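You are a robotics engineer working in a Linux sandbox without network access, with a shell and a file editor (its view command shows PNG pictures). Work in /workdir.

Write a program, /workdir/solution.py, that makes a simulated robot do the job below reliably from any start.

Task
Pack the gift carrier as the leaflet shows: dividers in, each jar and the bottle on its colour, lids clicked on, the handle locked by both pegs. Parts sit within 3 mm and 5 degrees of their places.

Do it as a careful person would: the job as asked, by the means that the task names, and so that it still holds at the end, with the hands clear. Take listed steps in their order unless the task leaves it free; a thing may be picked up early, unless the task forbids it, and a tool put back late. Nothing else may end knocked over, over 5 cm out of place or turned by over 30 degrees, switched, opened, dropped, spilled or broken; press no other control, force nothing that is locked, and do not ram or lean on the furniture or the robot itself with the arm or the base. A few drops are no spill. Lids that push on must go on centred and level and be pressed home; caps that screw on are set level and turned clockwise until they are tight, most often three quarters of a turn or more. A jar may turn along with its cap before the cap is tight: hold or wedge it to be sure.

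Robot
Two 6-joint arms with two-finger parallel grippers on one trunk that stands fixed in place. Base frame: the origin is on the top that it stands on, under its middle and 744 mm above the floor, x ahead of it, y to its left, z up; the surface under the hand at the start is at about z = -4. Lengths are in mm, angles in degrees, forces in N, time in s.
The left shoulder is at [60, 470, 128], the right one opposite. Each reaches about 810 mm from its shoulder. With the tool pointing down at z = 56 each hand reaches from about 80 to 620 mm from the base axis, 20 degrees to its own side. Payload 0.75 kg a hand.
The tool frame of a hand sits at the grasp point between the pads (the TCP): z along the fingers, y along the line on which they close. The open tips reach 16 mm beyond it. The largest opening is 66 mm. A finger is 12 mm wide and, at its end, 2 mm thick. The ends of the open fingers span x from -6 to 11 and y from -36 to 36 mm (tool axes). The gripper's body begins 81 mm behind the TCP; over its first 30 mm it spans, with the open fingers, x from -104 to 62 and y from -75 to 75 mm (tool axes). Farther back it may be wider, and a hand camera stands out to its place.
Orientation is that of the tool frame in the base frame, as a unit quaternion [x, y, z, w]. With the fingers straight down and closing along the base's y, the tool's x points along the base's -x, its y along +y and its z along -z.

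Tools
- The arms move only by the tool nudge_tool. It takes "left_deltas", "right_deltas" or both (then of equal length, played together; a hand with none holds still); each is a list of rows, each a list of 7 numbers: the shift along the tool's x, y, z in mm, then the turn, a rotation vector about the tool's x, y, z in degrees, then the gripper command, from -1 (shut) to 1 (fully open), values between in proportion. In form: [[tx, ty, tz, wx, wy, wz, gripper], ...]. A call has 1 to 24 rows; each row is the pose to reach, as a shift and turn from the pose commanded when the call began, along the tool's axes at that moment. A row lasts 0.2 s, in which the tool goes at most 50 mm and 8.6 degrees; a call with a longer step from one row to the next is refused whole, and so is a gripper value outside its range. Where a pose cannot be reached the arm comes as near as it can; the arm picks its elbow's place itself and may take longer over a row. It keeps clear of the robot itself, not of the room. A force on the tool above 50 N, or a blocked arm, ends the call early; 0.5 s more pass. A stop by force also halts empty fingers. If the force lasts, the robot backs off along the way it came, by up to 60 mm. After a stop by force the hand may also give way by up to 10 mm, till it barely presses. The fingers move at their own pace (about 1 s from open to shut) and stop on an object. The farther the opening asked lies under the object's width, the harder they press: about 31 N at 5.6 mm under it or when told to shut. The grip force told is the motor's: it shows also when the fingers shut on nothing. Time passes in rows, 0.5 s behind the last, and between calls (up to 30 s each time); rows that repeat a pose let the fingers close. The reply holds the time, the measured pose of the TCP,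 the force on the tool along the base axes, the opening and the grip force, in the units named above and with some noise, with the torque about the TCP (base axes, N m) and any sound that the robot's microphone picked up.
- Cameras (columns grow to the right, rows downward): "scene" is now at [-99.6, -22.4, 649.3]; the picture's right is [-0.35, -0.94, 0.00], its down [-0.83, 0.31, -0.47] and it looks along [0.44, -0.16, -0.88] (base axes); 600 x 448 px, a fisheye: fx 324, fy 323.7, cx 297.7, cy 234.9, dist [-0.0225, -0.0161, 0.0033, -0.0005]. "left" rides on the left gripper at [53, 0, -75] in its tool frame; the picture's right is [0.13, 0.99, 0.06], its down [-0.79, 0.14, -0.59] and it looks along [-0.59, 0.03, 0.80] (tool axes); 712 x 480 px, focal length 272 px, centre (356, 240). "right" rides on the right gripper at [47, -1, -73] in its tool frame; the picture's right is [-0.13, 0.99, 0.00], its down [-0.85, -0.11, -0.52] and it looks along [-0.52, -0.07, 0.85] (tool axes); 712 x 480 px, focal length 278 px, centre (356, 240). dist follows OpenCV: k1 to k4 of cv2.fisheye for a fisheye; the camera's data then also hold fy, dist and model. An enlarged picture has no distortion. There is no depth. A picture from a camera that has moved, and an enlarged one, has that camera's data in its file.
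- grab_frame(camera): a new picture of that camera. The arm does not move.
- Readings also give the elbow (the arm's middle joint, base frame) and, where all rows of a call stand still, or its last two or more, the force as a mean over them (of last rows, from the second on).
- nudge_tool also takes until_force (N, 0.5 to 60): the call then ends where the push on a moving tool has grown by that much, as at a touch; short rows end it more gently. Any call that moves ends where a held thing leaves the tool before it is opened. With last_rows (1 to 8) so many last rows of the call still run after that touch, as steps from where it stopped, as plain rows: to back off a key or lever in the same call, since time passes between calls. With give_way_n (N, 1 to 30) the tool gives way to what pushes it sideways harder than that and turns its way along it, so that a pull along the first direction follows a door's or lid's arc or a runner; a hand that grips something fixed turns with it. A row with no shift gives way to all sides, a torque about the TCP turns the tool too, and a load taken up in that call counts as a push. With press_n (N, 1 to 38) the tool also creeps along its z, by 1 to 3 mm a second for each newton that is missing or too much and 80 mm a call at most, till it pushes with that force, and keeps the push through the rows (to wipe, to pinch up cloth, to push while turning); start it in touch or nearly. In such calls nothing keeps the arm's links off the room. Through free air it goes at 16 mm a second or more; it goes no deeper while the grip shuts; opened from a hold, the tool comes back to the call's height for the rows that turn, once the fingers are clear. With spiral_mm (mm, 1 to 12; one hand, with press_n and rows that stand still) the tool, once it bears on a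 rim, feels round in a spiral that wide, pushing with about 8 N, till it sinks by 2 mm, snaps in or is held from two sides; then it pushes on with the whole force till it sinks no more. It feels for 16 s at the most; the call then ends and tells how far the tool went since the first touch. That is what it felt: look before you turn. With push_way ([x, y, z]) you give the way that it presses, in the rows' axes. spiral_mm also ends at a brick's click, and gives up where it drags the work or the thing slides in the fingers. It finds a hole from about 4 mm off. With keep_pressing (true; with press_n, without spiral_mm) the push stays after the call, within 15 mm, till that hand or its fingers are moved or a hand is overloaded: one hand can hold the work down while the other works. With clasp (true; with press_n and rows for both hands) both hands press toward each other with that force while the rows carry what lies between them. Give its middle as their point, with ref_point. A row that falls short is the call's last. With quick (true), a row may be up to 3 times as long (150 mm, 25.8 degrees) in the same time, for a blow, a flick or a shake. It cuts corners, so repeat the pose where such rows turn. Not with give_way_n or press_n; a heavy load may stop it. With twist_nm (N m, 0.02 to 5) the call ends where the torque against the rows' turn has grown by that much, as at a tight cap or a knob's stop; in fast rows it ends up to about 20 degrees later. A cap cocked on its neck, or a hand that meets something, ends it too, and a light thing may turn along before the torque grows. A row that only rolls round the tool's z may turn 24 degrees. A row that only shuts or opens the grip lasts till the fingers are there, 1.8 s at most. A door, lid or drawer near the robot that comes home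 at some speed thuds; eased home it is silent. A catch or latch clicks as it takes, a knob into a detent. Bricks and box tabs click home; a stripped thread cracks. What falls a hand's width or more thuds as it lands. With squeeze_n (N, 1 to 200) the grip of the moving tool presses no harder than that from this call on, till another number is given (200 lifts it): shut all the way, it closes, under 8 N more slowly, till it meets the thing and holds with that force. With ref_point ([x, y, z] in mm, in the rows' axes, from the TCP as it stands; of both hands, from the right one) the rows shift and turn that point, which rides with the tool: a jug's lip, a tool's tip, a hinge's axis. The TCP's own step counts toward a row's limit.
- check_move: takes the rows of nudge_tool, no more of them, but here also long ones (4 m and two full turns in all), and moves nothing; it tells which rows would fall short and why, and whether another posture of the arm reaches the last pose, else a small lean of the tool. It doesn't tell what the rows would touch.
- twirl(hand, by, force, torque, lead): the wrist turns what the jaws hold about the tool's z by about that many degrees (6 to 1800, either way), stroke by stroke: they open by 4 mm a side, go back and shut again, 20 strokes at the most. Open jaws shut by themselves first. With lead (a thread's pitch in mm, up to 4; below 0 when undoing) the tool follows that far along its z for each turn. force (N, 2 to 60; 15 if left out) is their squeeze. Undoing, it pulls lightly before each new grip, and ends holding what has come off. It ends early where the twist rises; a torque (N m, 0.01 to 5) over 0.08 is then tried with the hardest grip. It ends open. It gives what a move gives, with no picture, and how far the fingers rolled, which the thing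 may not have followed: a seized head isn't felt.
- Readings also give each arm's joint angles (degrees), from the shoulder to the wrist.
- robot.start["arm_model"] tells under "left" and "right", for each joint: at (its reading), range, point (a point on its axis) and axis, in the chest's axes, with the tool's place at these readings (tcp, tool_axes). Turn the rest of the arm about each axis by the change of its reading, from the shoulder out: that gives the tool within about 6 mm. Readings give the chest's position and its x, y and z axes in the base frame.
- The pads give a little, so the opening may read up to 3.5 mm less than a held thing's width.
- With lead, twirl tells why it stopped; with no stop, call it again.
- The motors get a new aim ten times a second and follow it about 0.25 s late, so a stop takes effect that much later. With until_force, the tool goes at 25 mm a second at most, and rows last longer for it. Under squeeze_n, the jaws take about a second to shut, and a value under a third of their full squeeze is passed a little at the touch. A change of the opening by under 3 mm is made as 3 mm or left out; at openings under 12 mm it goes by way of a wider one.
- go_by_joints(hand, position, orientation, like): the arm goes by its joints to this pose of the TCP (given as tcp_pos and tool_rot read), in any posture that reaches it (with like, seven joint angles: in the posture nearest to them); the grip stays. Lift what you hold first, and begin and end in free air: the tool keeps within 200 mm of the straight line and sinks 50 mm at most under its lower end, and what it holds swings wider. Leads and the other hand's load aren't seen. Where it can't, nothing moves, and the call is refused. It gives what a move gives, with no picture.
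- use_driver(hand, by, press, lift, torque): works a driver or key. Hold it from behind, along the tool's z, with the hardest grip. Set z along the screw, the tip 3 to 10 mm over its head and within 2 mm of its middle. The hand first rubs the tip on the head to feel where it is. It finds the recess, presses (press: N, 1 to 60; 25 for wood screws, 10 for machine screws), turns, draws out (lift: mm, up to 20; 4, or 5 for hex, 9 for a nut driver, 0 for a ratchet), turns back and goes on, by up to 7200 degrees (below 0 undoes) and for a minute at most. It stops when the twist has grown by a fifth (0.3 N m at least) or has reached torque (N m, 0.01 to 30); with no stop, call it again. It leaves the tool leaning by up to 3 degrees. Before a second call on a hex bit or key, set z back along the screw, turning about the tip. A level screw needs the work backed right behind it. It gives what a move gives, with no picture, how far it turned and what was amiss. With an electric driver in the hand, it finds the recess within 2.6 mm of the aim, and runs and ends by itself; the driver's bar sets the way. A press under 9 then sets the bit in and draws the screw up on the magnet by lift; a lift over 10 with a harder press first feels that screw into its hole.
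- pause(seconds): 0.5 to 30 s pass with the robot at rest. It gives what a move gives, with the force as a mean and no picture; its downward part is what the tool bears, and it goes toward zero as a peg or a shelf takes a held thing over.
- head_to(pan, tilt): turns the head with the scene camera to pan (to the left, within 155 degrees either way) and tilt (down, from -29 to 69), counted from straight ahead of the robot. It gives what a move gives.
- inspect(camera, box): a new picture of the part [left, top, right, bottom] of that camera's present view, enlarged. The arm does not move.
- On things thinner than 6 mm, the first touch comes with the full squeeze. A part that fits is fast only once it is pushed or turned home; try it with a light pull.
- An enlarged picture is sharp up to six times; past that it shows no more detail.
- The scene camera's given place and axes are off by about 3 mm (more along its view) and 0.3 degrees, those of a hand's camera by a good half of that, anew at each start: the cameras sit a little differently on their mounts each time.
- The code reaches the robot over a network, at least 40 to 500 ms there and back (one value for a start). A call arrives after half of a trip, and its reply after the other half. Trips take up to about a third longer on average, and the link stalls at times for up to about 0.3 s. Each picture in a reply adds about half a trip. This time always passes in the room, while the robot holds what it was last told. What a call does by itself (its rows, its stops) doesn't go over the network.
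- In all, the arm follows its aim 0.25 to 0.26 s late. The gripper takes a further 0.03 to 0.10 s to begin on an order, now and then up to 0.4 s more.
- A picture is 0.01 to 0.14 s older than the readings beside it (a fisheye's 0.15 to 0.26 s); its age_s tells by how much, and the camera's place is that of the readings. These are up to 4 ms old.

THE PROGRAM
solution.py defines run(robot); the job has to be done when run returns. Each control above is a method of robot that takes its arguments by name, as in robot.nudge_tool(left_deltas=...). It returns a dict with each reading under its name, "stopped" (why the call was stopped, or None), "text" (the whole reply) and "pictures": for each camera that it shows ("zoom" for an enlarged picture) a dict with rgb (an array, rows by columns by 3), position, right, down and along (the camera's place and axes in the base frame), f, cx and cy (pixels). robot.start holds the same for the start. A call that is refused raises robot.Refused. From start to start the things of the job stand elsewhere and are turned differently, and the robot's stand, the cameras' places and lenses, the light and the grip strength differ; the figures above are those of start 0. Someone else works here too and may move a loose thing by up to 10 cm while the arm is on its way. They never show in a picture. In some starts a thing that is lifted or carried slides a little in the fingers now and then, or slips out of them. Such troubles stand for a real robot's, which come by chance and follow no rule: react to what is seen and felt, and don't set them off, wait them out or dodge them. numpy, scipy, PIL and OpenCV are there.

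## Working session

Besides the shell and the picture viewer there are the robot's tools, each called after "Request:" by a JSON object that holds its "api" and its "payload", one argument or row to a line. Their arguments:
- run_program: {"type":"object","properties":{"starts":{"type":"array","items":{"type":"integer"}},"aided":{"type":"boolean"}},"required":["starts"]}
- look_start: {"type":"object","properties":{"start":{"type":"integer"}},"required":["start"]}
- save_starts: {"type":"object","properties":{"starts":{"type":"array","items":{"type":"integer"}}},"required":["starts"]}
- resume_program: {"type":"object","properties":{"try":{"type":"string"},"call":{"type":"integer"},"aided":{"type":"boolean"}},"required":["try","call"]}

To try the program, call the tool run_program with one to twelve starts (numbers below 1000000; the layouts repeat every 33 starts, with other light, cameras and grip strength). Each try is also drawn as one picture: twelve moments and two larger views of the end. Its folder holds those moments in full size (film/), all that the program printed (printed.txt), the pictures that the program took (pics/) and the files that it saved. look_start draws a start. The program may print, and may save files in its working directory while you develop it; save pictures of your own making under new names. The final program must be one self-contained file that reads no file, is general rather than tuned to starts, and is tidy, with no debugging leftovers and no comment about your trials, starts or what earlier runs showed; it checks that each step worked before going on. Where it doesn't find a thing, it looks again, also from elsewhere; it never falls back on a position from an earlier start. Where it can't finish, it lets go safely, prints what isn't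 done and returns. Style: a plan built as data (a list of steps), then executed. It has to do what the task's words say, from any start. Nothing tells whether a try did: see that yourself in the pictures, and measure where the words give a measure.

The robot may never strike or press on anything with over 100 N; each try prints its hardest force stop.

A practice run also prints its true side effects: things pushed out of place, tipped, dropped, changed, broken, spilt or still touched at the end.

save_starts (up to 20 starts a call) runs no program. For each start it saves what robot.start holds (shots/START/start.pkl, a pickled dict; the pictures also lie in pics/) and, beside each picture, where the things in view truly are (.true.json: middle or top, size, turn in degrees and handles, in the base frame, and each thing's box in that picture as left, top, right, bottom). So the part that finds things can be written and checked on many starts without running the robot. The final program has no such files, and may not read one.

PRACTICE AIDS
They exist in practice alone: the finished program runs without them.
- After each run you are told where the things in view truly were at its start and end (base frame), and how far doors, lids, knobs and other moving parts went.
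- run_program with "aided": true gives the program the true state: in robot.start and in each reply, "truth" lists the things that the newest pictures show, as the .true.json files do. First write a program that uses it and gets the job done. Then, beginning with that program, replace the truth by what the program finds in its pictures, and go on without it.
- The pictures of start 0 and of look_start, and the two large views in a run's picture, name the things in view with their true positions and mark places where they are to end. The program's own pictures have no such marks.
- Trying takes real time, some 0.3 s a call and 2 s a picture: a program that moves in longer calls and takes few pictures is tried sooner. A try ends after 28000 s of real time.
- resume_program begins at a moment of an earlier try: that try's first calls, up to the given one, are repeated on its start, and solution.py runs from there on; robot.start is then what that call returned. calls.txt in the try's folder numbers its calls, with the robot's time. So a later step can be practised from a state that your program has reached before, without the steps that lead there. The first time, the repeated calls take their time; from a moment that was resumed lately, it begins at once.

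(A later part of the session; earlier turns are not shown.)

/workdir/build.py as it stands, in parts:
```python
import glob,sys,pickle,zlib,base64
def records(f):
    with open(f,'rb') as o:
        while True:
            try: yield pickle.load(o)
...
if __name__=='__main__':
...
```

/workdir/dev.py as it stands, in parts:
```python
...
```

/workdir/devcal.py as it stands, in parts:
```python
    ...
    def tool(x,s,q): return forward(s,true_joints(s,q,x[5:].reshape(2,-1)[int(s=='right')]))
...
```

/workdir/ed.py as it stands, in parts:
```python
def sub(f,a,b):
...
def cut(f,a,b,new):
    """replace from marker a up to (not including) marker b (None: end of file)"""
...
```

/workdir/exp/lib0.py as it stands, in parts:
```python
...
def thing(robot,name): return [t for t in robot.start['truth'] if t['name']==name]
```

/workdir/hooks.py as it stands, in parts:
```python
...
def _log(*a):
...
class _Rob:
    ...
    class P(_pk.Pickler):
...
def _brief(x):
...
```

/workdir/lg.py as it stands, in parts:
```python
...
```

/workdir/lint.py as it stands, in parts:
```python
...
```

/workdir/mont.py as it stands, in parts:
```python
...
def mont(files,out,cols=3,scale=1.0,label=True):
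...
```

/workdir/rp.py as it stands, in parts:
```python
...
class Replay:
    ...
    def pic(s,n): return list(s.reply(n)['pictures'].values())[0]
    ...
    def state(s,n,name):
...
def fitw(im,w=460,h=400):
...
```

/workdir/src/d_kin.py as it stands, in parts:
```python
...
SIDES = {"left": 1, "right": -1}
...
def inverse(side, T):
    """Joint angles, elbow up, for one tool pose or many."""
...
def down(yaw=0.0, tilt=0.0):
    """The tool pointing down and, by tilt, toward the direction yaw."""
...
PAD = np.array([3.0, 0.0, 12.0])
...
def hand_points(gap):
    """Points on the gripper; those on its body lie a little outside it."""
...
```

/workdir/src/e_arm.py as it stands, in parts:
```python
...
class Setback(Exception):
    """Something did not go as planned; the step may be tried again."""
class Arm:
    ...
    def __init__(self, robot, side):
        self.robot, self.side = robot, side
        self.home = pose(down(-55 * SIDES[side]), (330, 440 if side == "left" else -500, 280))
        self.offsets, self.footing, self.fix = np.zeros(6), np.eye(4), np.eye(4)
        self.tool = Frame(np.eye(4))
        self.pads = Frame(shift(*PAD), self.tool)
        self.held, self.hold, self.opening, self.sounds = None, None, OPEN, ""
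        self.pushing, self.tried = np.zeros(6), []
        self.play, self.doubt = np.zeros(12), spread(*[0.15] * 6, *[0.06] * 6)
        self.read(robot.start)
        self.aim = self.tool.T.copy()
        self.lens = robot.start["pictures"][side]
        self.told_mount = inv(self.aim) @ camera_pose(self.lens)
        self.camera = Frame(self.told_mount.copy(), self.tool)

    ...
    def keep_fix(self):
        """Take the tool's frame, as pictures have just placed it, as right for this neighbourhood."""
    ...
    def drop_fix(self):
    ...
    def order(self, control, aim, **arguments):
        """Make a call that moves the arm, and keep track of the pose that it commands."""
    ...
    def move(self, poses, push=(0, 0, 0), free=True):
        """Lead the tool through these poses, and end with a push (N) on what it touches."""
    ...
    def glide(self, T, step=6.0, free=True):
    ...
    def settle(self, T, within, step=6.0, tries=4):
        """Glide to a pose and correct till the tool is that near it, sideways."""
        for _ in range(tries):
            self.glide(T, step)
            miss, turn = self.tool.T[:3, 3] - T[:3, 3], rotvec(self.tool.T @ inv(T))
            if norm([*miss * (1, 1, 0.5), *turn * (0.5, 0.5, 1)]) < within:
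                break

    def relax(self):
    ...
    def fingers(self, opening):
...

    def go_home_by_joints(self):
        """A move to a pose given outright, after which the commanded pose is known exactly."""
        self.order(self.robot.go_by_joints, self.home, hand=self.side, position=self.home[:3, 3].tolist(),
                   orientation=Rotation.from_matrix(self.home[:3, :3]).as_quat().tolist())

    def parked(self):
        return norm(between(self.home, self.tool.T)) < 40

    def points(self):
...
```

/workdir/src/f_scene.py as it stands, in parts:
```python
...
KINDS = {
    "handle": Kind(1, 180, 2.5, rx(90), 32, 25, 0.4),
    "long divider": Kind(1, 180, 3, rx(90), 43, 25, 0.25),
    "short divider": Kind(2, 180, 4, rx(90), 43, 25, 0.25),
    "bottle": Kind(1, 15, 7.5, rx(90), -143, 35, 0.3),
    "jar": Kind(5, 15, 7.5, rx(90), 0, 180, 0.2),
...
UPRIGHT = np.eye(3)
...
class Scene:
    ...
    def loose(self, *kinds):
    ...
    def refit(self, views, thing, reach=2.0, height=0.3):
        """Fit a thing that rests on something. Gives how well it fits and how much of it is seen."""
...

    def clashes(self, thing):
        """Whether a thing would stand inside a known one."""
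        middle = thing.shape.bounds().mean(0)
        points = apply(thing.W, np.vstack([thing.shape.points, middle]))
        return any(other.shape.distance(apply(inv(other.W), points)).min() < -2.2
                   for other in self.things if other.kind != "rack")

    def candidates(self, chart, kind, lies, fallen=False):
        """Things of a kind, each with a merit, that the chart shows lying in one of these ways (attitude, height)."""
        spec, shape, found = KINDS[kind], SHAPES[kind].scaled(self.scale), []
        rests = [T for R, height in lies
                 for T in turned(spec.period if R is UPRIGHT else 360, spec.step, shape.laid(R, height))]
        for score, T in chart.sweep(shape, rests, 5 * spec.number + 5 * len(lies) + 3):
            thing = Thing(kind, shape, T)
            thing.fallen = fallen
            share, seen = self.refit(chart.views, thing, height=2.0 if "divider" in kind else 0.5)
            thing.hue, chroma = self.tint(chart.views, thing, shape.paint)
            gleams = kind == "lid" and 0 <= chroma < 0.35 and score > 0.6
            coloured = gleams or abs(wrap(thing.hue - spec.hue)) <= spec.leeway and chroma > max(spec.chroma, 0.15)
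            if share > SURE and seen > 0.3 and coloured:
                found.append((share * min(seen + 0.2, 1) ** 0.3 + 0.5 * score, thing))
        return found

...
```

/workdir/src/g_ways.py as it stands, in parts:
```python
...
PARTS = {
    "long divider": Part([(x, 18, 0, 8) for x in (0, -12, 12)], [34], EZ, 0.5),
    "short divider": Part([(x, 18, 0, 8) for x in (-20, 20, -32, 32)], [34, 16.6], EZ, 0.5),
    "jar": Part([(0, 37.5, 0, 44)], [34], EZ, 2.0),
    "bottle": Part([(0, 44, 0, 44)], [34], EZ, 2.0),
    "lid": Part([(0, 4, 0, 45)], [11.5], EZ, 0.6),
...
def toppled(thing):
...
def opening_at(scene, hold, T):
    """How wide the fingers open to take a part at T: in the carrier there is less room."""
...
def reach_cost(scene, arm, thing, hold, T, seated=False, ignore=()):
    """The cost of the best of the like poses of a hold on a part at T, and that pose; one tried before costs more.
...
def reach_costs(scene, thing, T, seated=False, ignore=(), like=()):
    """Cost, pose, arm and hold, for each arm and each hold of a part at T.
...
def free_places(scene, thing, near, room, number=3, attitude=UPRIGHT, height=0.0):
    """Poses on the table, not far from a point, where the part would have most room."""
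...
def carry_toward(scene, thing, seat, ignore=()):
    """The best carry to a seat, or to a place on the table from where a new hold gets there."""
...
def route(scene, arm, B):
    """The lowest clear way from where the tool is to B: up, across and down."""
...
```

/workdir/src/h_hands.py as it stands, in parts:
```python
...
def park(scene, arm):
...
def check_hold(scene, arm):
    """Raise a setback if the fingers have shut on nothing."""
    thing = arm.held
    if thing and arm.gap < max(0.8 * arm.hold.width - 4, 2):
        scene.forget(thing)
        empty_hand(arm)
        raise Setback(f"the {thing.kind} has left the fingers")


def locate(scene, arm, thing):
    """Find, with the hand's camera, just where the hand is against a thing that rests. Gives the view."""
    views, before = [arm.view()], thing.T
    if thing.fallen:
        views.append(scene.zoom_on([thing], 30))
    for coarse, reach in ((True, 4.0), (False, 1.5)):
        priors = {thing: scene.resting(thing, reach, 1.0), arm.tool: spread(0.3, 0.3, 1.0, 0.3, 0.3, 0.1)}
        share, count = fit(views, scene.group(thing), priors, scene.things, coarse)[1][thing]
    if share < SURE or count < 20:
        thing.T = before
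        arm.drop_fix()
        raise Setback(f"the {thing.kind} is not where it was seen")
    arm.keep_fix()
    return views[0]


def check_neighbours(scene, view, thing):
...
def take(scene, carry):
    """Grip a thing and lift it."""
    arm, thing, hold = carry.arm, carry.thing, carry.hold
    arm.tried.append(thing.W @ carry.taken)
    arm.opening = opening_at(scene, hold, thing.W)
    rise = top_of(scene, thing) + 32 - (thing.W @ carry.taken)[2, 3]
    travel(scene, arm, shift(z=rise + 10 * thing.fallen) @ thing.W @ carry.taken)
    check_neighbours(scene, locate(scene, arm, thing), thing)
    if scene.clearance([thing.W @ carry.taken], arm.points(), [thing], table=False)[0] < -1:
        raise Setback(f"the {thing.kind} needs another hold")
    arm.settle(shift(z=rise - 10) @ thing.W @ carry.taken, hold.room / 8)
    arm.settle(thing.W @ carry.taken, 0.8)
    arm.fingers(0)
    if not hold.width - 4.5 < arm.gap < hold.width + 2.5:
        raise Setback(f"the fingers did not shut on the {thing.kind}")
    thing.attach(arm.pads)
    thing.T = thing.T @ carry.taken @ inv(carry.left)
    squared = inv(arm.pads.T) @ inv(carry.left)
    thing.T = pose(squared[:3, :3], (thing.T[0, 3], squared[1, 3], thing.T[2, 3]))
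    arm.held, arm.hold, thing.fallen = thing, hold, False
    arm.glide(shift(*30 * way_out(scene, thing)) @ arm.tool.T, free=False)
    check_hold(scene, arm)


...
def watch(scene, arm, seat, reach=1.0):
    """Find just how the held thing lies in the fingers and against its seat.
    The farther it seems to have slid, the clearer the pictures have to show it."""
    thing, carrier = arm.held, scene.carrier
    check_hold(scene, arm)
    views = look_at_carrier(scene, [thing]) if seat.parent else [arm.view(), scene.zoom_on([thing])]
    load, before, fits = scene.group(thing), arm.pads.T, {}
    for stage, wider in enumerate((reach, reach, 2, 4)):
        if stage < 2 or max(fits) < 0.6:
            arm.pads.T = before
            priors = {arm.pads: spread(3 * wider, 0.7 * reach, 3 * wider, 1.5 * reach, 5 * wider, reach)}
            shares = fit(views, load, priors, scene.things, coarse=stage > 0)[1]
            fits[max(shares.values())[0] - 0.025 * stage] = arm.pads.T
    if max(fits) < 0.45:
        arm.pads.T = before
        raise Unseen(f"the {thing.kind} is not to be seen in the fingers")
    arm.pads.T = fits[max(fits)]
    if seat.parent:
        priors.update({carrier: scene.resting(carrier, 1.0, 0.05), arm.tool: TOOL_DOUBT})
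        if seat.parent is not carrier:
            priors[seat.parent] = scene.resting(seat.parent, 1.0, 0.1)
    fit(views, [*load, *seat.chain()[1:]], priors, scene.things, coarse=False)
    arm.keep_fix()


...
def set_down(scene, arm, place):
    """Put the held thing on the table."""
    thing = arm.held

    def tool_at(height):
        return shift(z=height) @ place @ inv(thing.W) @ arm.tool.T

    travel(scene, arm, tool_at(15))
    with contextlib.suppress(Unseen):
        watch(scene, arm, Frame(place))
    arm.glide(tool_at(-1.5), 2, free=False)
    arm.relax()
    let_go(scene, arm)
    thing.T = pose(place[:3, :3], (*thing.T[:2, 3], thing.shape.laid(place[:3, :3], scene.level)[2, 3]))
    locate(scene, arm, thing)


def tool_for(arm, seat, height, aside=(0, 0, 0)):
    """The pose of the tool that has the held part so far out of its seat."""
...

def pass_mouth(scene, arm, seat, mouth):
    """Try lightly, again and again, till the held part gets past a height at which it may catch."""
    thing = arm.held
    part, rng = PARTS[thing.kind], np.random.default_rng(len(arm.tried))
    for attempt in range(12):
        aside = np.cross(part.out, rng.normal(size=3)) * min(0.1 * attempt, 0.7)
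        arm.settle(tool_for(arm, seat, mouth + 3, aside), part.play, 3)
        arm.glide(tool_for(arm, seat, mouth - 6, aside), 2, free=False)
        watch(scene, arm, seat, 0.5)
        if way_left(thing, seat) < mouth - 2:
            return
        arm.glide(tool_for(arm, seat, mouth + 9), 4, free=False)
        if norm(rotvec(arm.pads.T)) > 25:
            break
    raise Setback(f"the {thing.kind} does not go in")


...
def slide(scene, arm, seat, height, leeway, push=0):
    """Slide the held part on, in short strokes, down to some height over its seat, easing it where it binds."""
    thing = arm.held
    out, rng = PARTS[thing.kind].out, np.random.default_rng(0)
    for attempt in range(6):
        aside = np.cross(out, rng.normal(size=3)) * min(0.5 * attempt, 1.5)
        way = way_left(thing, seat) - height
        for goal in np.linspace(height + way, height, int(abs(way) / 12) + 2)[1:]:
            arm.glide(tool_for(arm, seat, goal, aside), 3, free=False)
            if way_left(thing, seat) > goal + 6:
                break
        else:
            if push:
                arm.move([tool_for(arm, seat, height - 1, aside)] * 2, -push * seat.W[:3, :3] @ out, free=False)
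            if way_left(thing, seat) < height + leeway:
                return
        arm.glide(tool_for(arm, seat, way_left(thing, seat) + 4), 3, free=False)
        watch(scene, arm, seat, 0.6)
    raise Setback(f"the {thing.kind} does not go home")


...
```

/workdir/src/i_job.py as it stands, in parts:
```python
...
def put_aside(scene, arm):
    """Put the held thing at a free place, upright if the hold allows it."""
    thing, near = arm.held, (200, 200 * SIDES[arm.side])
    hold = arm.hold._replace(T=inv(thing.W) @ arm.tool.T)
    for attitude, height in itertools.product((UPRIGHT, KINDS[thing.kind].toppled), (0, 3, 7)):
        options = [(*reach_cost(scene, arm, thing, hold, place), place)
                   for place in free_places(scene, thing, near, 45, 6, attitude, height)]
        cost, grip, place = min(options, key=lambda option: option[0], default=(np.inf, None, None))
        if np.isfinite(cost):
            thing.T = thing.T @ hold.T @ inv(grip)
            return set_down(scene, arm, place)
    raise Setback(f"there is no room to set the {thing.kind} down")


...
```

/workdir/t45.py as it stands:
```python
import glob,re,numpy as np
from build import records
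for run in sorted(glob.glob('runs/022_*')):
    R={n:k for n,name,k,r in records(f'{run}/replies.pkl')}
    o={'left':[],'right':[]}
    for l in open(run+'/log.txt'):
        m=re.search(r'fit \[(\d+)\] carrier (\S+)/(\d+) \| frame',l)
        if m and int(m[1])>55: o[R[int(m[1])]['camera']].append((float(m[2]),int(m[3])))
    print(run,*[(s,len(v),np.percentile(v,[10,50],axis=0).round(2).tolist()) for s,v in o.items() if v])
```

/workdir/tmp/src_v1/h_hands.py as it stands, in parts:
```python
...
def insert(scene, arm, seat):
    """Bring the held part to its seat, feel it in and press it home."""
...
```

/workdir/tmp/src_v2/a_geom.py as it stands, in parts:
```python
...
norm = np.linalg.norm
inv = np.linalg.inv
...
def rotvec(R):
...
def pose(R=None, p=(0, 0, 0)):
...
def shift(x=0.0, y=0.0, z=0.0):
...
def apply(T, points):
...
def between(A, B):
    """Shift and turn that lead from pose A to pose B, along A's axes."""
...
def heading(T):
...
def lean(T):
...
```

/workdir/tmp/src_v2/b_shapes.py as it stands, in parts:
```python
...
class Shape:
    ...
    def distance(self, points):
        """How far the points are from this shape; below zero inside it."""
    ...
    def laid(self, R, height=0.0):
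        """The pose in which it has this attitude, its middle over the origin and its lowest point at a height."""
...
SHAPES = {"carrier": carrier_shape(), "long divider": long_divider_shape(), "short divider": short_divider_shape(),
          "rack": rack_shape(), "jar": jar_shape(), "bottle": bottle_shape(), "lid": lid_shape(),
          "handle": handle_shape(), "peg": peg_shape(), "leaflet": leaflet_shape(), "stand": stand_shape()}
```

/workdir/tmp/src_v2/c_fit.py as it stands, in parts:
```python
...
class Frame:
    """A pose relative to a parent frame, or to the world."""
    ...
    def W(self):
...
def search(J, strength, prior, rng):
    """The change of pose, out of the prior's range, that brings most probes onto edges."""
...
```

```bash
cd /workdir && cat > tmp/e.py <<'EOF'
from ed import *
sub('e_arm.py','self.home = pose(down(-55 * SIDES[side]), (330, 440 if side == "left" else -500, 280))','self.home = pose(down(-100 * SIDES[side], 38), (310, 325 if side == "left" else -370, 320))')
cut('e_arm.py','    def go_home_by_joints','    def parked','''    def go_home_by_joints(self):
        """A move to a pose given outright, after which the commanded pose is known exactly."""
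        mirror = np.tile((-SIDES[self.side], 1), 3)
        self.order(self.robot.go_by_joints, self.home, hand=self.side, position=self.home[:3, 3].tolist(),
                   orientation=Rotation.from_matrix(self.home[:3, :3]).as_quat().tolist(),
                   like=np.insert(mirror * inverse(self.side, self.home), 2, 0).tolist())

''')
sub('e_arm.py','''        for _ in range(tries):
            self.glide(T, step)
            miss, turn = self.tool.T[:3, 3] - T[:3, 3], rotvec(self.tool.T @ inv(T))
''','''        for _ in range(tries):
            self.glide(T, step)
            miss, turn = self.tool.T[:3, 3] - T[:3, 3], rotvec(self.tool.T @ inv(T))
            if norm(miss) > 9:
                raise Setback(f"something holds the {self.side} hand back")
''')
sub('h_hands.py','''    arm.opening = opening_at(scene, hold, thing.W)
    rise''','''    arm.opening = opening_at(scene, hold, thing.W)
    if arm.opening < arm.gap - 3:
        arm.fingers(arm.opening)
    rise''')
sub('h_hands.py','''            fits[max(shares.values())[0] - 0.025 * stage] = arm.pads.T
''','''            between_pads = thing.shape.distance(apply(inv(thing.W) @ arm.tool.T, [PAD]))[0] < 3
            fits[between_pads * max(shares.values())[0] - 0.025 * stage] = arm.pads.T
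''')
sub('h_hands.py','''def pass_mouth(scene''','''def check_drag(scene, before):
    if norm(between(before, scene.carrier.T) * (1, 1, 1, 2, 2, 2)) > 4:
        raise Setback("the carrier is being pushed along")


def pass_mouth(scene''')
sub('h_hands.py','''    thing = arm.held
    part, rng = PARTS[thing.kind], np.random.default_rng(len(arm.tried))''','''    thing, before = arm.held, scene.carrier.T
    part, rng = PARTS[thing.kind], np.random.default_rng(len(arm.tried))''')
sub('h_hands.py','''            return
        arm.glide(tool_for(arm, seat, mouth + 9), 4, free=False)
''','''            return
        check_drag(scene, before)
        arm.glide(tool_for(arm, seat, mouth + 9), 4, free=False)
''')
sub('h_hands.py','''    thing = arm.held
    out, rng = PARTS''','''    thing, before = arm.held, scene.carrier.T
    out, rng = PARTS''')
sub('h_hands.py','''        watch(scene, arm, seat, 0.6)
''','''        watch(scene, arm, seat, 0.6)
        check_drag(scene, before)
''')
sub('i_job.py','''    for attitude, height in itertools.product((UPRIGHT, KINDS[thing.kind].toppled), (0, 3, 7)):
        options = [(*reach_cost(scene, arm, thing, hold, place), place)
                   for place in free_places(scene, thing, near, 45, 6, attitude, height)]''','''    for low, attitude, more in itertools.product((0, 15, 30), (UPRIGHT, KINDS[thing.kind].toppled), (0, 3, 7)):
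        options = [(*reach_cost(scene, arm, thing, hold, place), place)
                   for place in free_places(scene, thing, near, 45, 6, attitude, low + more)]''')
EOF
PYTHONPATH=. python3 tmp/e.py; grep -n "lid_shape" -A9 src/b_shapes.py | head -12; grep -n "def distance" -A16 src/b_shapes.py; cat > tmp/c.py <<'EOF'
from dev import *
for k in PARTS:
    print(k,[round(float(max(SHAPES[k].distance(apply(h.T,[PAD]))[0] for h in f(k,1))),1) for f in (upright_holds,toppled_holds)])
for s in SIDES:
    T=pose(down(-100 * SIDES[s], 38), (310, 325 if s == "left" else -370, 320));print(inverse(s,T),apply(T,hand_points(66)).min(0),apply(T,hand_points(66)).max(0))
EOF
PYTHONPATH=. python3 tmp/c.py; grep -h "mv " runs/02[012]_*/log.txt | grep -v push | python3 -c "
import sys,re,numpy as np
m=[np.linalg.norm([float(x) for x in re.search(r'miss \[([^\]]*)',l)[1].split()]) for l in sys.stdin];print(len(m),np.sort(m)[-30:].round(1))"
```

```text
233:def lid_shape():
234-    s = Shape()
235-    for radius, z, n in ((21.2, 15.5, 48), (22.3, 13.3, 24), (22.3, 0.1, 32)):
236-        s.circle(radius, z, n=n)
237-    s.drum(22.3, 0.1, 13.3)
238-    s.drum(21.2, 0.1, 15.5, flanks=False)
239-    s.paint = np.vstack([band(8, (0, 15.5)), band(17, (0, 15.5))])
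240-    return s
241-
242-
--
298:          "rack": rack_shape(), "jar": jar_shape(), "bottle": bottle_shape(), "lid": lid_shape(),
103:    def distance(self, points):
104-        """How far the points are from this shape; below zero inside it."""
105-        nearest = np.full(len(points), np.inf)
106-        across = np.hypot(points[:, 0], points[:, 1])
107-        gaps = [np.maximum(low - points, points - high).T for low, high in self.boxes]
108-        gaps += [np.array([across - r, np.maximum(z0 - points[:, 2], points[:, 2] - z1)])
109-                 for r, z0, z1 in (*self.drums, *self.glass)]
110-        for gap in gaps:
111-            nearest = np.minimum(nearest, norm(np.maximum(gap, 0), axis=0) + np.minimum(gap.max(0), 0))
112-        return nearest
113-
114-    def blocks(self):
115-        """The corners of the convex pieces."""
116-        return [patch(*box.T) for box in self.boxes] + [band(r, zs) for r, *zs in (*self.drums, *self.glass)]
117-
118-    def bounds(self):
119-        ends = np.vstack([*self.boxes, *([(-r, -r, z0), (r, r, z1)] for r, z0, z1 in (*self.drums, *self.glass))])
7768 [ 8.5  8.5  8.6  8.7  8.8  8.8  9.   9.   9.   9.7 10.3 10.6 11.2 11.8
 12.1 12.2 12.7 12.8 12.9 12.9 12.9 13.5 14.2 20.  20.1 20.1 20.2 23.7
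 29.3 47.3]Traceback (most recent call last):
  File "/workdir/tmp/c.py", line 1, in <module>
    from dev import *
  File "/workdir/dev.py", line 4, in <module>
    for _f in sorted(glob.glob('/workdir/src/*.py')): exec(compile(open(_f).read(),_f,'exec'))
                                                      ~~~~^^^^^^^^^^^^^^^^^^^^^^^^^^^^^^^^^^^^
  File "/workdir/src/a_geom.py", line 5, in <module>
    import cv2
ModuleNotFoundError: No module named 'cv2'
```

```bash
cd /workdir && echo $PYTHONPATH; printf '#!/bin/bash\nPYTHONPATH=/workdir:$PYTHONPATH exec python3 "$@"\n' > py; chmod +x py; ./py tmp/c.py; python3 lint.py
```

```text
long divider [-3.9, 0.1]
short divider [-3.9, 0.1]
jar [-17.7, -15.4]
bottle [-6.6, -8.4]
lid [-4.7, -6.1]
handle [-4.4, -2.9]
peg [-1.8, -6.3]
[ -5.04 -15.86  97.36 -38.49  99.75  88.62] [ 237.14  281.92  302.16] [ 399.12  511.51  536.83]
[ -4.44 -15.91  97.40  38.24 105.58 -96.15] [ 237.14 -556.51  302.16] [ 402.86 -326.92  536.83]
```

```bash
cd /workdir && python3 lint.py; python3 build.py dev
```

```text
2221 lines
```

Request:
{"api": "run_program", "payload": {
  "starts": [39,19,16],
  "aided": true
}}

```text
start 39: the program ran to its end; ended at 963 s after 652 calls; force stops 0; side effects: none; picture: runs/023_start39/film.png
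truly, at the start (base frame, mm): gift carrier middle [183.0, 8.0, 15.0], turned -97.0 degrees; long divider middle [119.0, 263.0, 14.0], turned 80.0 degrees; short divider middle [82.0, 270.0, 14.0], turned 80.0 degrees; short divider middle [46.0, 277.0, 14.0], turned 80.0 degrees; star anise jar middle [206.0, -184.0, 24.0], turned -91.0 degrees; cinnamon jar middle [169.0, -250.0, 24.0], turned -155.0 degrees; cardamom jar middle [327.0, -386.0, 24.0], turned -111.0 degrees; clove jar middle [294.0, -168.0, 24.0], turned -101.0 degrees; coriander jar middle [207.0, -382.0, 24.0], turned 81.0 degrees; fish sauce bottle middle [371.0, -298.0, 38.0], turned 175.0 degrees; carrying handle middle [365.0, 138.0, 53.0], turned -81.0 degrees; locking peg middle [292.0, -18.0, 2.0], turned -63.0 degrees; locking peg middle [137.0, -139.0, 2.0], turned 112.0 degrees; jar lid middle [24.0, -153.0, 2.0], turned -102.0 degrees; jar lid middle [221.0, 384.0, 2.0], turned 23.0 degrees; jar lid middle [23.0, -272.0, 2.0], turned -73.0 degrees
truly, at the end (base frame, mm): gift carrier middle [183.0, 8.0, 15.0], turned -97.0 degrees; long divider middle [183.0, 8.0, 20.0], turned 83.0 degrees; short divider middle [187.0, 35.0, 20.0], turned 173.0 degrees; short divider middle [180.0, -20.0, 20.0], turned 173.0 degrees; star anise jar middle [162.0, 68.0, 33.0], turned -31.0 degrees; cinnamon jar middle [156.0, 10.0, 33.0], turned -139.0 degrees; cardamom jar middle [149.0, -44.0, 33.0], turned -92.0 degrees; clove jar middle [217.0, 60.0, 33.0], turned -26.0 degrees; coriander jar middle [203.0, -51.0, 33.0], turned 75.0 degrees; fish sauce bottle middle [210.0, 5.0, 48.0], turned -164.0 degrees; carrying handle middle [183.0, 9.0, 61.0], turned -97.0 degrees; locking peg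 middle [170.0, -101.0, 20.0], turned -97.0 degrees; locking peg middle [196.0, 117.0, 20.0], turned 83.0 degrees; jar lid middle [217.0, 60.0, 59.0], turned -65.0 degrees; jar lid middle [162.0, 68.0, 59.0], turned -1.0 degrees; jar lid middle [156.0, 10.0, 59.0], turned -138.0 degrees
lid 1: the lid is not where it was seen
lid 3: jar 3 is 1.9 mm and 0.0 degrees off its place
The carrier is packed and its handle is locked.
calls 652 cpu 124

start 19: the program ran to its end; ended at 456 s after 227 calls; force stops 0; side effects: none; picture: runs/023_start19/film.png
truly, at the start (base frame, mm): gift carrier middle [205.0, -24.0, 17.0], turned 83.0 degrees; long divider middle [199.0, 261.0, 16.0], turned 142.0 degrees; short divider middle [173.0, 228.0, 16.0], turned 142.0 degrees; short divider middle [146.0, 195.0, 16.0], turned 142.0 degrees; star anise jar middle [408.0, -164.0, 26.0], turned -75.0 degrees; cinnamon jar middle [271.0, -176.0, 26.0], turned -88.0 degrees; clove jar middle [289.0, -275.0, 26.0], turned 110.0 degrees; cardamom jar middle [404.0, -319.0, 26.0], turned -76.0 degrees; coriander jar middle [246.0, -390.0, 26.0], turned -69.0 degrees; fish sauce bottle middle [341.0, -156.0, 43.0], turned -38.0 degrees; carrying handle middle [322.0, 203.0, 60.0], turned -82.0 degrees; locking peg middle [46.0, 314.0, 2.0], turned 22.0 degrees; locking peg middle [110.0, -309.0, 2.0], turned -177.0 degrees; jar lid middle [72.0, -204.0, 2.0], turned -75.0 degrees; jar lid middle [148.0, -254.0, 2.0], turned -112.0 degrees; jar lid middle [365.0, 378.0, 2.0], turned 17.0 degrees
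truly, at the end (base frame, mm): gift carrier middle [205.0, -25.0, 17.0], turned 83.0 degrees; long divider middle [205.0, -24.0, 22.0], turned 83.0 degrees; short divider middle [202.0, -57.0, 22.0], turned -7.0 degrees; short divider middle [379.0, 212.0, -2.0], turned -90.0 degrees; star anise jar middle [408.0, -164.0, 26.0], turned -75.0 degrees; cinnamon jar middle [271.0, -176.0, 26.0], turned -88.0 degrees; clove jar middle [289.0, -275.0, 26.0], turned 110.0 degrees; cardamom jar middle [404.0, -319.0, 26.0], turned -76.0 degrees; coriander jar middle [246.0, -390.0, 26.0], turned -69.0 degrees; fish sauce bottle middle [341.0, -156.0, 43.0], turned -38.0 degrees; carrying handle middle [322.0, 203.0, 60.0], turned -82.0 degrees; locking peg middle [46.0, 314.0, 2.0], turned 22.0 degrees; locking peg middle [110.0, -309.0, 2.0], turned -177.0 degrees; jar lid middle [72.0, -204.0, 2.0], turned -75.0 degrees; jar lid middle [148.0, -254.0, 2.0], turned -112.0 degrees; jar lid middle [365.0, 378.0, 2.0], turned 17.0 degrees
short divider 1: the left arm was stopped: stopped in row 6 (left hand): the held thing left the tool; the commanded pose is now the measured one
short divider 2: the short divider is not where it was seen
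short divider 2: no hand can take the short divider to its place
short divider 2: no hand can take the short divider to its place
short divider 2: no hand can take the short divider to its place
short divider 2: no hand can take the short divider to its place
short divider 2: no hand can take the short divider to its place
short divider 2: no hand can take the short divider to its place
short divider 2: no hand can take the short divider to its place
Not done: short divider 2, jar 1, jar 2, jar 3, jar 4, jar 5, bottle, lid 1, lid 2, lid 3, lid 4, lid 5, check of the cells, handle, peg 1, peg 2, last check
calls 227 cpu 227

start 16: the program ran to its end; ended at 911 s after 711 calls; force stops 0; side effects: none; picture: runs/023_start16/film.png
truly, at the start (base frame, mm): gift carrier middle [285.0, 85.0, 14.0], turned -93.0 degrees; long divider middle [350.0, 310.0, 13.0], turned 97.0 degrees; short divider middle [310.0, 305.0, 13.0], turned 97.0 degrees; short divider middle [270.0, 300.0, 13.0], turned 97.0 degrees; star anise jar middle [199.0, -348.0, 23.0], turned -114.0 degrees; cinnamon jar middle [315.0, -103.0, 23.0], turned -126.0 degrees; cardamom jar middle [337.0, -337.0, 23.0], turned -149.0 degrees; clove jar middle [264.0, -212.0, 23.0], turned 115.0 degrees; coriander jar middle [364.0, -222.0, 23.0], turned 13.0 degrees; fish sauce bottle middle [432.0, -124.0, 39.0], turned -156.0 degrees; carrying handle middle [416.0, 249.0, 55.0], turned -91.0 degrees; locking peg middle [406.0, 95.0, 0.0], turned 58.0 degrees; locking peg middle [381.0, 461.0, 0.0], turned -165.0 degrees; jar lid middle [118.0, 3.0, 0.0], turned -25.0 degrees; jar lid middle [101.0, -130.0, 0.0], turned -43.0 degrees; jar lid middle [65.0, -231.0, 0.0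], turned -101.0 degrees
truly, at the end (base frame, mm): gift carrier middle [287.0, 83.0, 14.0], turned -94.0 degrees; long divider middle [287.0, 83.0, 19.0], turned 86.0 degrees; short divider middle [289.0, 112.0, 19.0], turned 176.0 degrees; short divider middle [285.0, 53.0, 19.0], turned 176.0 degrees; star anise jar middle [260.0, 145.0, 33.0], turned 120.0 degrees; cinnamon jar middle [257.0, 86.0, 33.0], turned -107.0 degrees; cardamom jar middle [252.0, 26.0, 33.0], turned -137.0 degrees; clove jar middle [321.0, 141.0, 33.0], turned -32.0 degrees; coriander jar middle [313.0, 22.0, 33.0], turned 16.0 degrees; fish sauce bottle middle [316.0, 82.0, 49.0], turned -168.0 degrees; carrying handle middle [287.0, 83.0, 63.0], turned -94.0 degrees; locking peg middle [280.0, -36.0, 20.0], turned -94.0 degrees; locking peg middle [295.0, 201.0, 20.0], turned 86.0 degrees; jar lid middle [252.0, 26.0, 61.0], turned 17.0 degrees; jar lid middle [321.0, 141.0, 61.0], turned -1.0 degrees; jar lid middle [313.0, 22.0, 61.0], turned -150.0 degrees
bottle: bottle is 2.4 mm and 0.0 degrees off its place
The carrier is packed and its handle is locked.
calls 711 cpu 100
```

```bash
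cd /workdir && sed -i 's/022_\*/023_*/' t45.py && python3 t45.py; python3 chk.py 023_start39 023_start16; grep "| frame" runs/023_start16/log.txt | sed -n '60,400p' | awk 'NR%9==0' | cut -c1-110;  python3 lg.py 023_start19 75 170 'fit|>watch|mv [1-5] |>locate|fingers|rel' 420 | grep -v "^[0-9]* scene" | head -40
```

```text
runs/023_start16 ('left', 24, [[0.83, 252.0], [0.84, 298.5]]) ('right', 39, [[0.83, 258.0], [0.84, 301.0]])
runs/023_start19 ('right', 8, [[0.84, 362.7], [0.85, 381.5]])
runs/023_start39 ('left', 33, [[0.83, 252.0], [0.84, 296.0]]) ('right', 29, [[0.79, 221.0], [0.81, 268.0]])
023_start39 div 0.8 0.6 0.6 end j0.8 j1.2 j0.8 j0.7 b0.8 j1.2 h0.8 p0.5/6 p0.4/4 | true jars 1.4 1.5 0.3 0.3 1.1 0.7 tilts p4 p4 snaps 5 watches 39
023_start16 div 0.6 0.9 0.5 end j1.2 j1.3 j0.6 j1.1 j0.7 b1.4 h1.0 p0.4 p0.8/3 | true jars 1.2 1.4 2.0 0.3 1.1 1.7 tilts p4 p4 snaps 5 watches 40
 302   398     fit [302] carrier 0.85/264 | frame[-0.5 0.1 0.2 -0.0 0.1 -0.0]
 410   523     fit [410] carrier 0.84/250 | frame[-0.6 -0.6 -0.1 -0.1 -0.0 -0.0]
 522   659     fit [522] carrier 0.83/274 | frame[-0.2 -0.1 -0.1 -0.1 0.1 -0.0]
 613   765   fit [613] carrier 0.83/271 | frame[-0.6 -0.7 -0.1 -0.2 -0.0 -0.1]
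 710   911   fit [710] carrier 0.82/244 | frame[0.0 0.2 -0.2 -0.1 0.1 -0.0]
83 >let_go left carrier@[200,-26,-7]
85 mv 6 [201.9 -17.8 72.7] miss [.3 -.1 2.0] [-.2 -.1 .1] gap 15.4
88 >measure long divider@[201,-26,5] left
88 MEASURED long divider .4 .5 [.37 -.10 .09] [.47 -.04 .06] seat [0,0]
88 >perform short divider 1
88 >take left short divider@[145,194,-6] cost 8.3 tilt 12 seat q[-65,11,117,-8,63,157]
90 mv 28 [171.1 173.1 61.5] miss [-.1 -.6 .8] [.1 -.2 -.2] gap 20.4
96 mv 6 [168.5 173.0 62.2] miss [-.2 .6 -1.6] [-.2 -.1 .5] gap 7.4
96 >slot_in left
97 TEXT stopped in row 6 (left hand): the held thing left the tool; the commanded pose is now the measured one
97 mv 35 [163.3 -54.0 89.0] miss [7.5 209.5 4.8] [.4 .2 167.4] gap 0
97 SETBACK the left arm was stopped: stopped in row 6 (left hand): the held thing left the tool; the commanded pose is now the measured one
97 >recover
98 mv 19 [310.0 325.0 320.0] miss [-1.0 .9 .7] [-.7 -.1 0] gap 0
106 >search_table
106 >perform short divider 1
106 >take left short divider@[172,227,-6] cost 8.4 tilt 12 seat q[-58,8,121,-7,62,162]
107 mv 24 [197.6 206.2 61.8] miss [0 .9 -.1] [-.2 .1 0] gap 19.9
113 >slot_in left
115 mv 35 [163.3 -54.0 87.5] miss [-.5 1.2 -.8] [0 .3 .2] gap 7.7
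132 >let_go left carrier@[201,-26,-7]
134 mv 6 [164.5 -54.4 72.9] miss [1.2 -1.6 1.5] [-.3 -.1 .1] gap 15.6
137 >measure short divider@[197,-58,4] left
137 MEASURED short divider .5 1.4 [.19 .48 -.07] [-1.44 .03 -.04] seat [-32,0]
137 >perform short divider 2
137 >take left short divider@[92,128,-6] cost 18.5 tilt 90 [467.0,343.0] q[-79,12,118,-2,49,-36]
138 mv 20 [122.1 124.8 40.3] miss [-.3 -1.6 -.2] [-.1 .1 -.5] gap 47.5
144 mv 6 [121.7 124.4 41.9] miss [.3 .5 -.9] [0 -.2 0] gap 34.8
144 >set_down left
146 mv 40 [462.8 312.7 27.7] miss [.2 -.2 -.3] [-.1 -.1 -.2] gap 34.8
149 mv 9 [462.5 312.6 10.7] miss [-.9 .3 .7] [-.2 0 -.1] gap 34.8
150 >let_go left
153 >take left short divider@[467,343,-4] cost 12.6 tilt 48 [390.0,210.0] q[-27,51,61,11,108,17]
155 mv 28 [451.3 309.2 32.6] miss [-.8 .1 -.1] [0 0 -.1] gap 63.8
161 >set_down left
163 mv 24 [401.4 244.6 26.7] miss [-.9 .9 -1.3] [.2 .3 .1] gap 57.8
166 mv 8 [400.8 244.2 9.8] miss [1.0 .1 .5] [-.2 -.3 .1] gap 57.8
167 >let_go left
169 mv 10 [401.9 244.4 66.2] miss [1.5 -.8 2.8] [-.4 -.4 0] gap 63.8
170 SETBACK the short divider is not where it was seen
```

View /workdir/runs/023_start19/film.png

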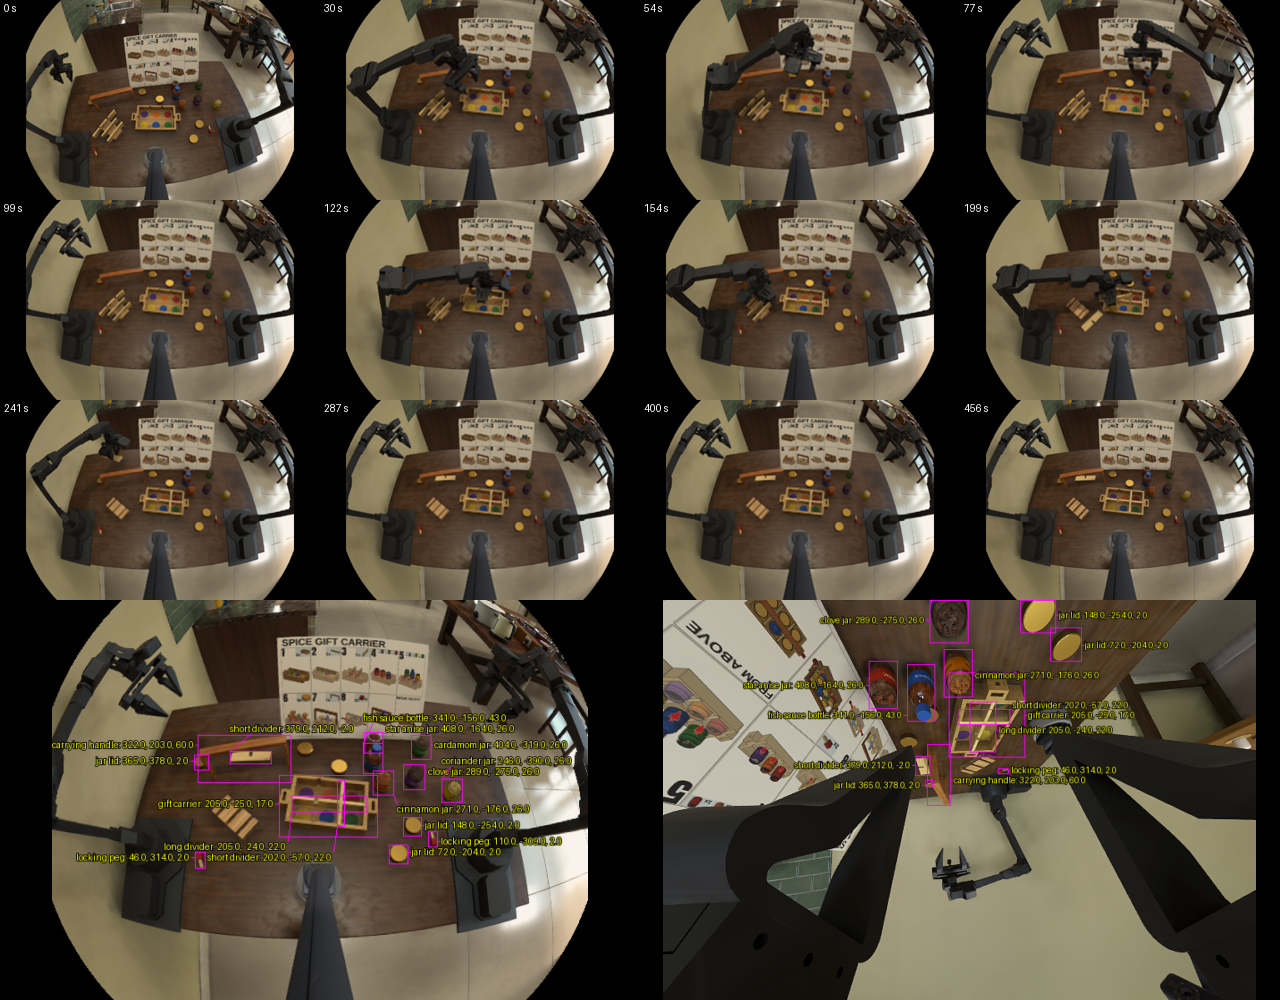

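```bash
cd /workdir && python3 lg.py 023_start19 153 171 '>watch' 200 | tail -26; cat > tru.py <<'EOF'
# tru.py RUN name from to : true pose of things by call
import sys
from build import records
last=None
for n,name,k,r in records(f'runs/{sys.argv[1]}/replies.pkl'):
    if int(sys.argv[3])<=n<=int(sys.argv[4]):
        s=[(*t['centre'],t['yaw'],t['tilt'],*t['foot_top_z']) for t in r.get('truth') or [] if sys.argv[2] in t['name']]
        if s and s!=last: print(n,*['(%d %d %d y%d t%d z%d..%d)'%x for x in s])
        last=s or last
EOF
python3 tru.py 023_start19 short 153 171; cat > pics.py <<'EOF'
# pics.py RUN n n n : montage of raw pictures
from rp import *
r=Replay(sys.argv[1]);mont([fitw(r.pic(int(n))['rgb'],560,380) for n in sys.argv[2:]],'tmp/m.png',min(3,len(sys.argv)-2) if len(sys.argv)!=6 else 2,1)
EOF
python3 pics.py 023_start19 156 164 165 170
```

```text
155 mv 28 [451.3 309.2 32.6] miss [-.8 .1 -.1] [0 0 -.1] gap 63.8
155 >locate left short divider@[467,343,-4]
156 fit [156] short divider .88/43 | short divider[.7 -.4 -.1 0 .1 0] tool[0 0 -.3 0 0 0]
156 fit [156] short divider .88/43 | short divider[0 0 0 0 0 0] tool[0 0 0 0 0 0]
157 fit [156,157] lid .78/99 | lid[.8 .9 -.2 0 0 0]
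158 mv 2 [451.8 309.7 22.1] miss [-.3 0 .9] [.3 .1 0] gap 63.8
159 mv 3 [451.8 309.7 6.9] miss [.5 -.1 1.0] [.1 -.1 .1] gap 63.8
160 fingers 0 57.8
161 mv 5 [452.0 310.0 37.3] miss [.7 -.1 -.2] [0 0 .1] gap 57.8
161 >set_down left
163 mv 24 [401.4 244.6 26.7] miss [-.9 .9 -1.3] [.2 .3 .1] gap 57.8
165 fit [164,165] short divider .87/45 | pads[1.2 -.2 -.9 -.2 5.6 .4]
165 fit [164,165] short divider .85/45 | pads[1.2 -.3 -.9 -.2 5.6 .4]
165 fit [164,165] short divider .88/44 | pads[.1 0 -.2 .1 .6 .1]
165 rel [1.3 -.8 13.3 -5.9 0 -.3] pads [1.3 -.3 -1.1 -.1 6.2 .5] fix [0 0 0 0 0 0]
166 mv 8 [400.8 244.2 9.8] miss [1.0 .1 .5] [-.2 -.3 .1] gap 57.8
167 mv 2 [401.9 244.4 10.3] miss [0 0 0] [-.1 0 .1] gap 57.8
167 >let_go left
168 fingers 64.1 63.8
169 mv 10 [401.9 244.4 66.2] miss [1.5 -.8 2.8] [-.4 -.4 0] gap 63.8
169 >locate left short divider@[391,210,-7]
170 fit [170] short divider .50/106 | short divider[-1.0 3.2 -.2 0 0 -.2] tool[0 0 -.3 .1 0 0]
170 fit [170] short divider .50/106 | short divider[.1 .1 0 0 0 0] tool[0 0 0 .1 0 0]
170 SETBACK the short divider is not where it was seen
170 >recover
171 mv 18 [310.0 325.0 320.0] miss [.8 -.1 0] [-.1 0 -.1] gap 63.8
153 (202 -57 22 y-7 t1 z4..40) (481 334 -2 y45 t90 z-6..2)
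160 (202 -57 22 y-7 t1 z4..40) (482 335 -2 y45 t90 z-6..2)
161 (202 -57 22 y-7 t1 z4..40) (482 335 28 y45 t90 z23..32)
162 (202 -57 22 y-7 t1 z4..40) (393 214 36 y-90 t0 z17..54)
163 (202 -57 22 y-7 t1 z4..40) (393 214 31 y-90 t0 z13..49)
166 (202 -57 22 y-7 t1 z4..40) (395 213 17 y-89 t6 z-2..35)
168 (202 -57 22 y-7 t1 z4..40) (379 212 -2 y-90 t90 z-6..2)
```

```bash
cd /workdir && nproc && cat > t51.py <<'EOF'
from rp import *
r=Replay('023_start19');n=[s[0] for s in r.snaps if s[1]=='perform'][-1];sc,step,plan,done=r.state(n,'perform')
print([(t.kind,t.W[:3,3].round().tolist(),round(lean(t.W)),t.fallen) for t in sc.things if t.parent is None and t.kind not in ('jar','lid','peg')])
th=sc.loose('short divider')[0];h=sc.loose('handle')[0]
f=lambda cs:' '.join('%.0f'%c[0] for c in cs).replace('inf','.')
print(f(reach_costs(sc,th,th.W)));print(f(reach_costs(sc,th,th.W,False,[h])));print(f(reach_costs(sc,h,h.W)))
t=time.time();print(dev._brief(carry_toward(sc,th,sc.carrier.W@step.seat,[h])) if np.isfinite(carry_toward(sc,th,sc.carrier.W@step.seat,[h]).cost) else 'none',time.time()-t)
for p in free_places(sc,th,th.W[:2,3],60,5,UPRIGHT,6): print(p[:2,3],round(heading(p)),f(reach_costs(sc,th,p)))
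EOF
python3 t51.py
```

```text
2
[('stand', [0.0, 0.0, 0.0], 0, False), ('carrier', [200.0, -27.0, -7.0], 0, False), ('leaflet', [450.0, -119.0, -7.0], 0, False), ('handle', [320.0, 200.0, -8.0], 0, np.False_), ('bottle', [337.0, -159.0, -8.0], 0, np.False_), ('rack', [170.0, 226.0, -7.0], 0, False), ('short divider', [396.0, 210.0, -6.0], 90, np.True_)]
. . . . . . . . . . . . . . . . . . . . . . . . . . . . . . . . . . . . . . . . . . . . . . . . . . . . . . . .
. . . . . . . . . . . . . . . . . . . . . . . . . . . . . . . . . . . . . . . . . . . . . . . . . . . . . . . .
2 2 2 2 2 2 2 3 3 2 3 4 4 4 2 3 3 3 3 3 3 3 4 3 4 4 5 5 2 3 3 3 3 3 3 3 3 4 4 4 5 5 . . . . . . . . . . . . . . . . . . . . . . . . . . . . . . . . . . . . . . . . . 6
none 4.853014945983887
[ 390.00  210.00] 0 6 . . . . . . . . . . . . . . . . . . . . . . . . . . . . . . . . . . . . . . . . . . . . . . . . . . . . . . .
[ 390.00  210.00] 45 . . . . . . . . . . . . . . . . . . . . . . . . . . . . . . . . . . . . . . . . . . . . . . . . . . . . . . . .
[ 390.00  210.00] 90 . . 5 . . . . . . . . . . . . . . . . . . . . . . . . . . . . . . . . . . . . . . . . . . . . . . . . . . . . .
[ 390.00  210.00] 135 6 . 6 . . . . . . . . . . . . . . . . . . . . . . . . . . . . . . . . . . . . . . . . . . . . . . . . . . . . .
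[ 480.00  180.00] 0 6 . 6 . . . . . . . . . . . . . . . . . . . . . . . . . . . . . . . . . . . . . . . . . . . . . . . . . . . . .
[ 300.00  210.00] 45 . . . . . . . . . . . . . . . . . . . . . . . . . . . . . . . . . . . . . . . . . . . . . . . . . . . . . . . .
[ 480.00  270.00] 0 5 . 6 . . . . . . . . . . . . . . . . . . . . . . . . . . . . . . . . . . . . . . . . . . . . . . . . . . . . .
[ 480.00  270.00] 45 . . . . . . . . . . . . . . . . . . . . . . . . . . . . . . . . . . . . . . . . . . . . . . . . . . . . . . . .
[ 480.00  270.00] 90 . . . . . . . . . . . . . . . . . . . . . . . . . . . . . . . . . . . . . . . . . . . . . . . . . . . . . . . .
[ 480.00  270.00] 135 6 . 5 . . . . . . . . . . . . . . . . . . . . . . . . . . . . . . . . . . . . . . . . . . . . . . . . . . . . .
[ 480.00  360.00] 45 . . . . . . . . . . . . . . . . . . . . . . . . . . . . . . . . . . . . . . . . . . . . . . . . . . . . . . . .
[ 480.00  360.00] 90 . . . . . . . . . . . . . . . . . . . . . . . . . . . . . . . . . . . . . . . . . . . . . . . . . . . . . . . .
[ 480.00  360.00] 135 5 . 5 . . . . . . . . . . . . . . . . . . . . . . . . . . . . . . . . . . . . . . . . . . . . . . . . . . . . .
```

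```bash
cd /workdir && cat > tmp/e.py <<'EOF'
from ed import *
sub('f_scene.py','''    def clashes(self, thing):''','''    def raise_to_table(self, thing):
        """Lift a thing that seems to reach into the table."""
        thing.T = shift(z=max(thing.shape.laid(thing.T[:3, :3], self.level)[2, 3] - thing.T[2, 3], 0)) @ thing.T

    def clashes(self, thing):''')
sub('f_scene.py','''            share, seen = self.refit(chart.views, thing, height=2.0 if "divider" in kind else 0.5)
''','''            share, seen = self.refit(chart.views, thing, height=2.0 if "divider" in kind and lean(T) < 30 else 0.5)
            self.raise_to_table(thing)
''')
sub('h_hands.py','''        raise Setback(f"the {thing.kind} is not where it was seen")
    arm.keep_fix()
''','''        raise Setback(f"the {thing.kind} is not where it was seen")
    if thing.fallen or toppled(thing):
        scene.raise_to_table(thing)
    arm.keep_fix()
''')
sub('h_hands.py','watch(scene, arm, Frame(place))','watch(scene, arm, Frame(place), 0.25)')
EOF
./py tmp/e.py; cat > drops.py <<'EOF'

# ---- dev: deliberate releases
_travel = travel
class _D: rng = None; todo = None; P = dict.fromkeys(KINDS, 0.55); salt = 0
def travel(scene, arm, T):
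    if _D.rng is None:
        _D.rng = np.random.default_rng(int(1000 * abs(sum(arm.robot.start['left_tcp_pos']))) + _D.salt)
        _D.todo = {k: int(_D.rng.integers(KINDS[k].number)) for k in KINDS if _D.rng.random() < _D.P[k]}
    k = arm.held.kind if arm.held else None
    if k in _D.todo:
        _D.todo[k] -= 1
        if _D.todo[k] == -1:
            for other in scene.arms:
                if other is not arm: park(scene, other)
            arm.drop_fix(); way = route(scene, arm, T); i = int(_D.rng.integers(1, len(way) - 3))
            arm.move(way[:i]); arm.opening = min(arm.gap + 8, 66); _log('RELEASE', k, arm.held.W[:3, 3].round(), i, len(way))
            print('RELEASE', k, arm.held.W[:3, 3].round().astype(int).tolist())
            arm.move(way[i:i + 2]); arm.fingers(0)
            raise Setback('released')
    _travel(scene, arm, T)
EOF
python3 build.py dev drops.py
```

```text
2248 lines
```

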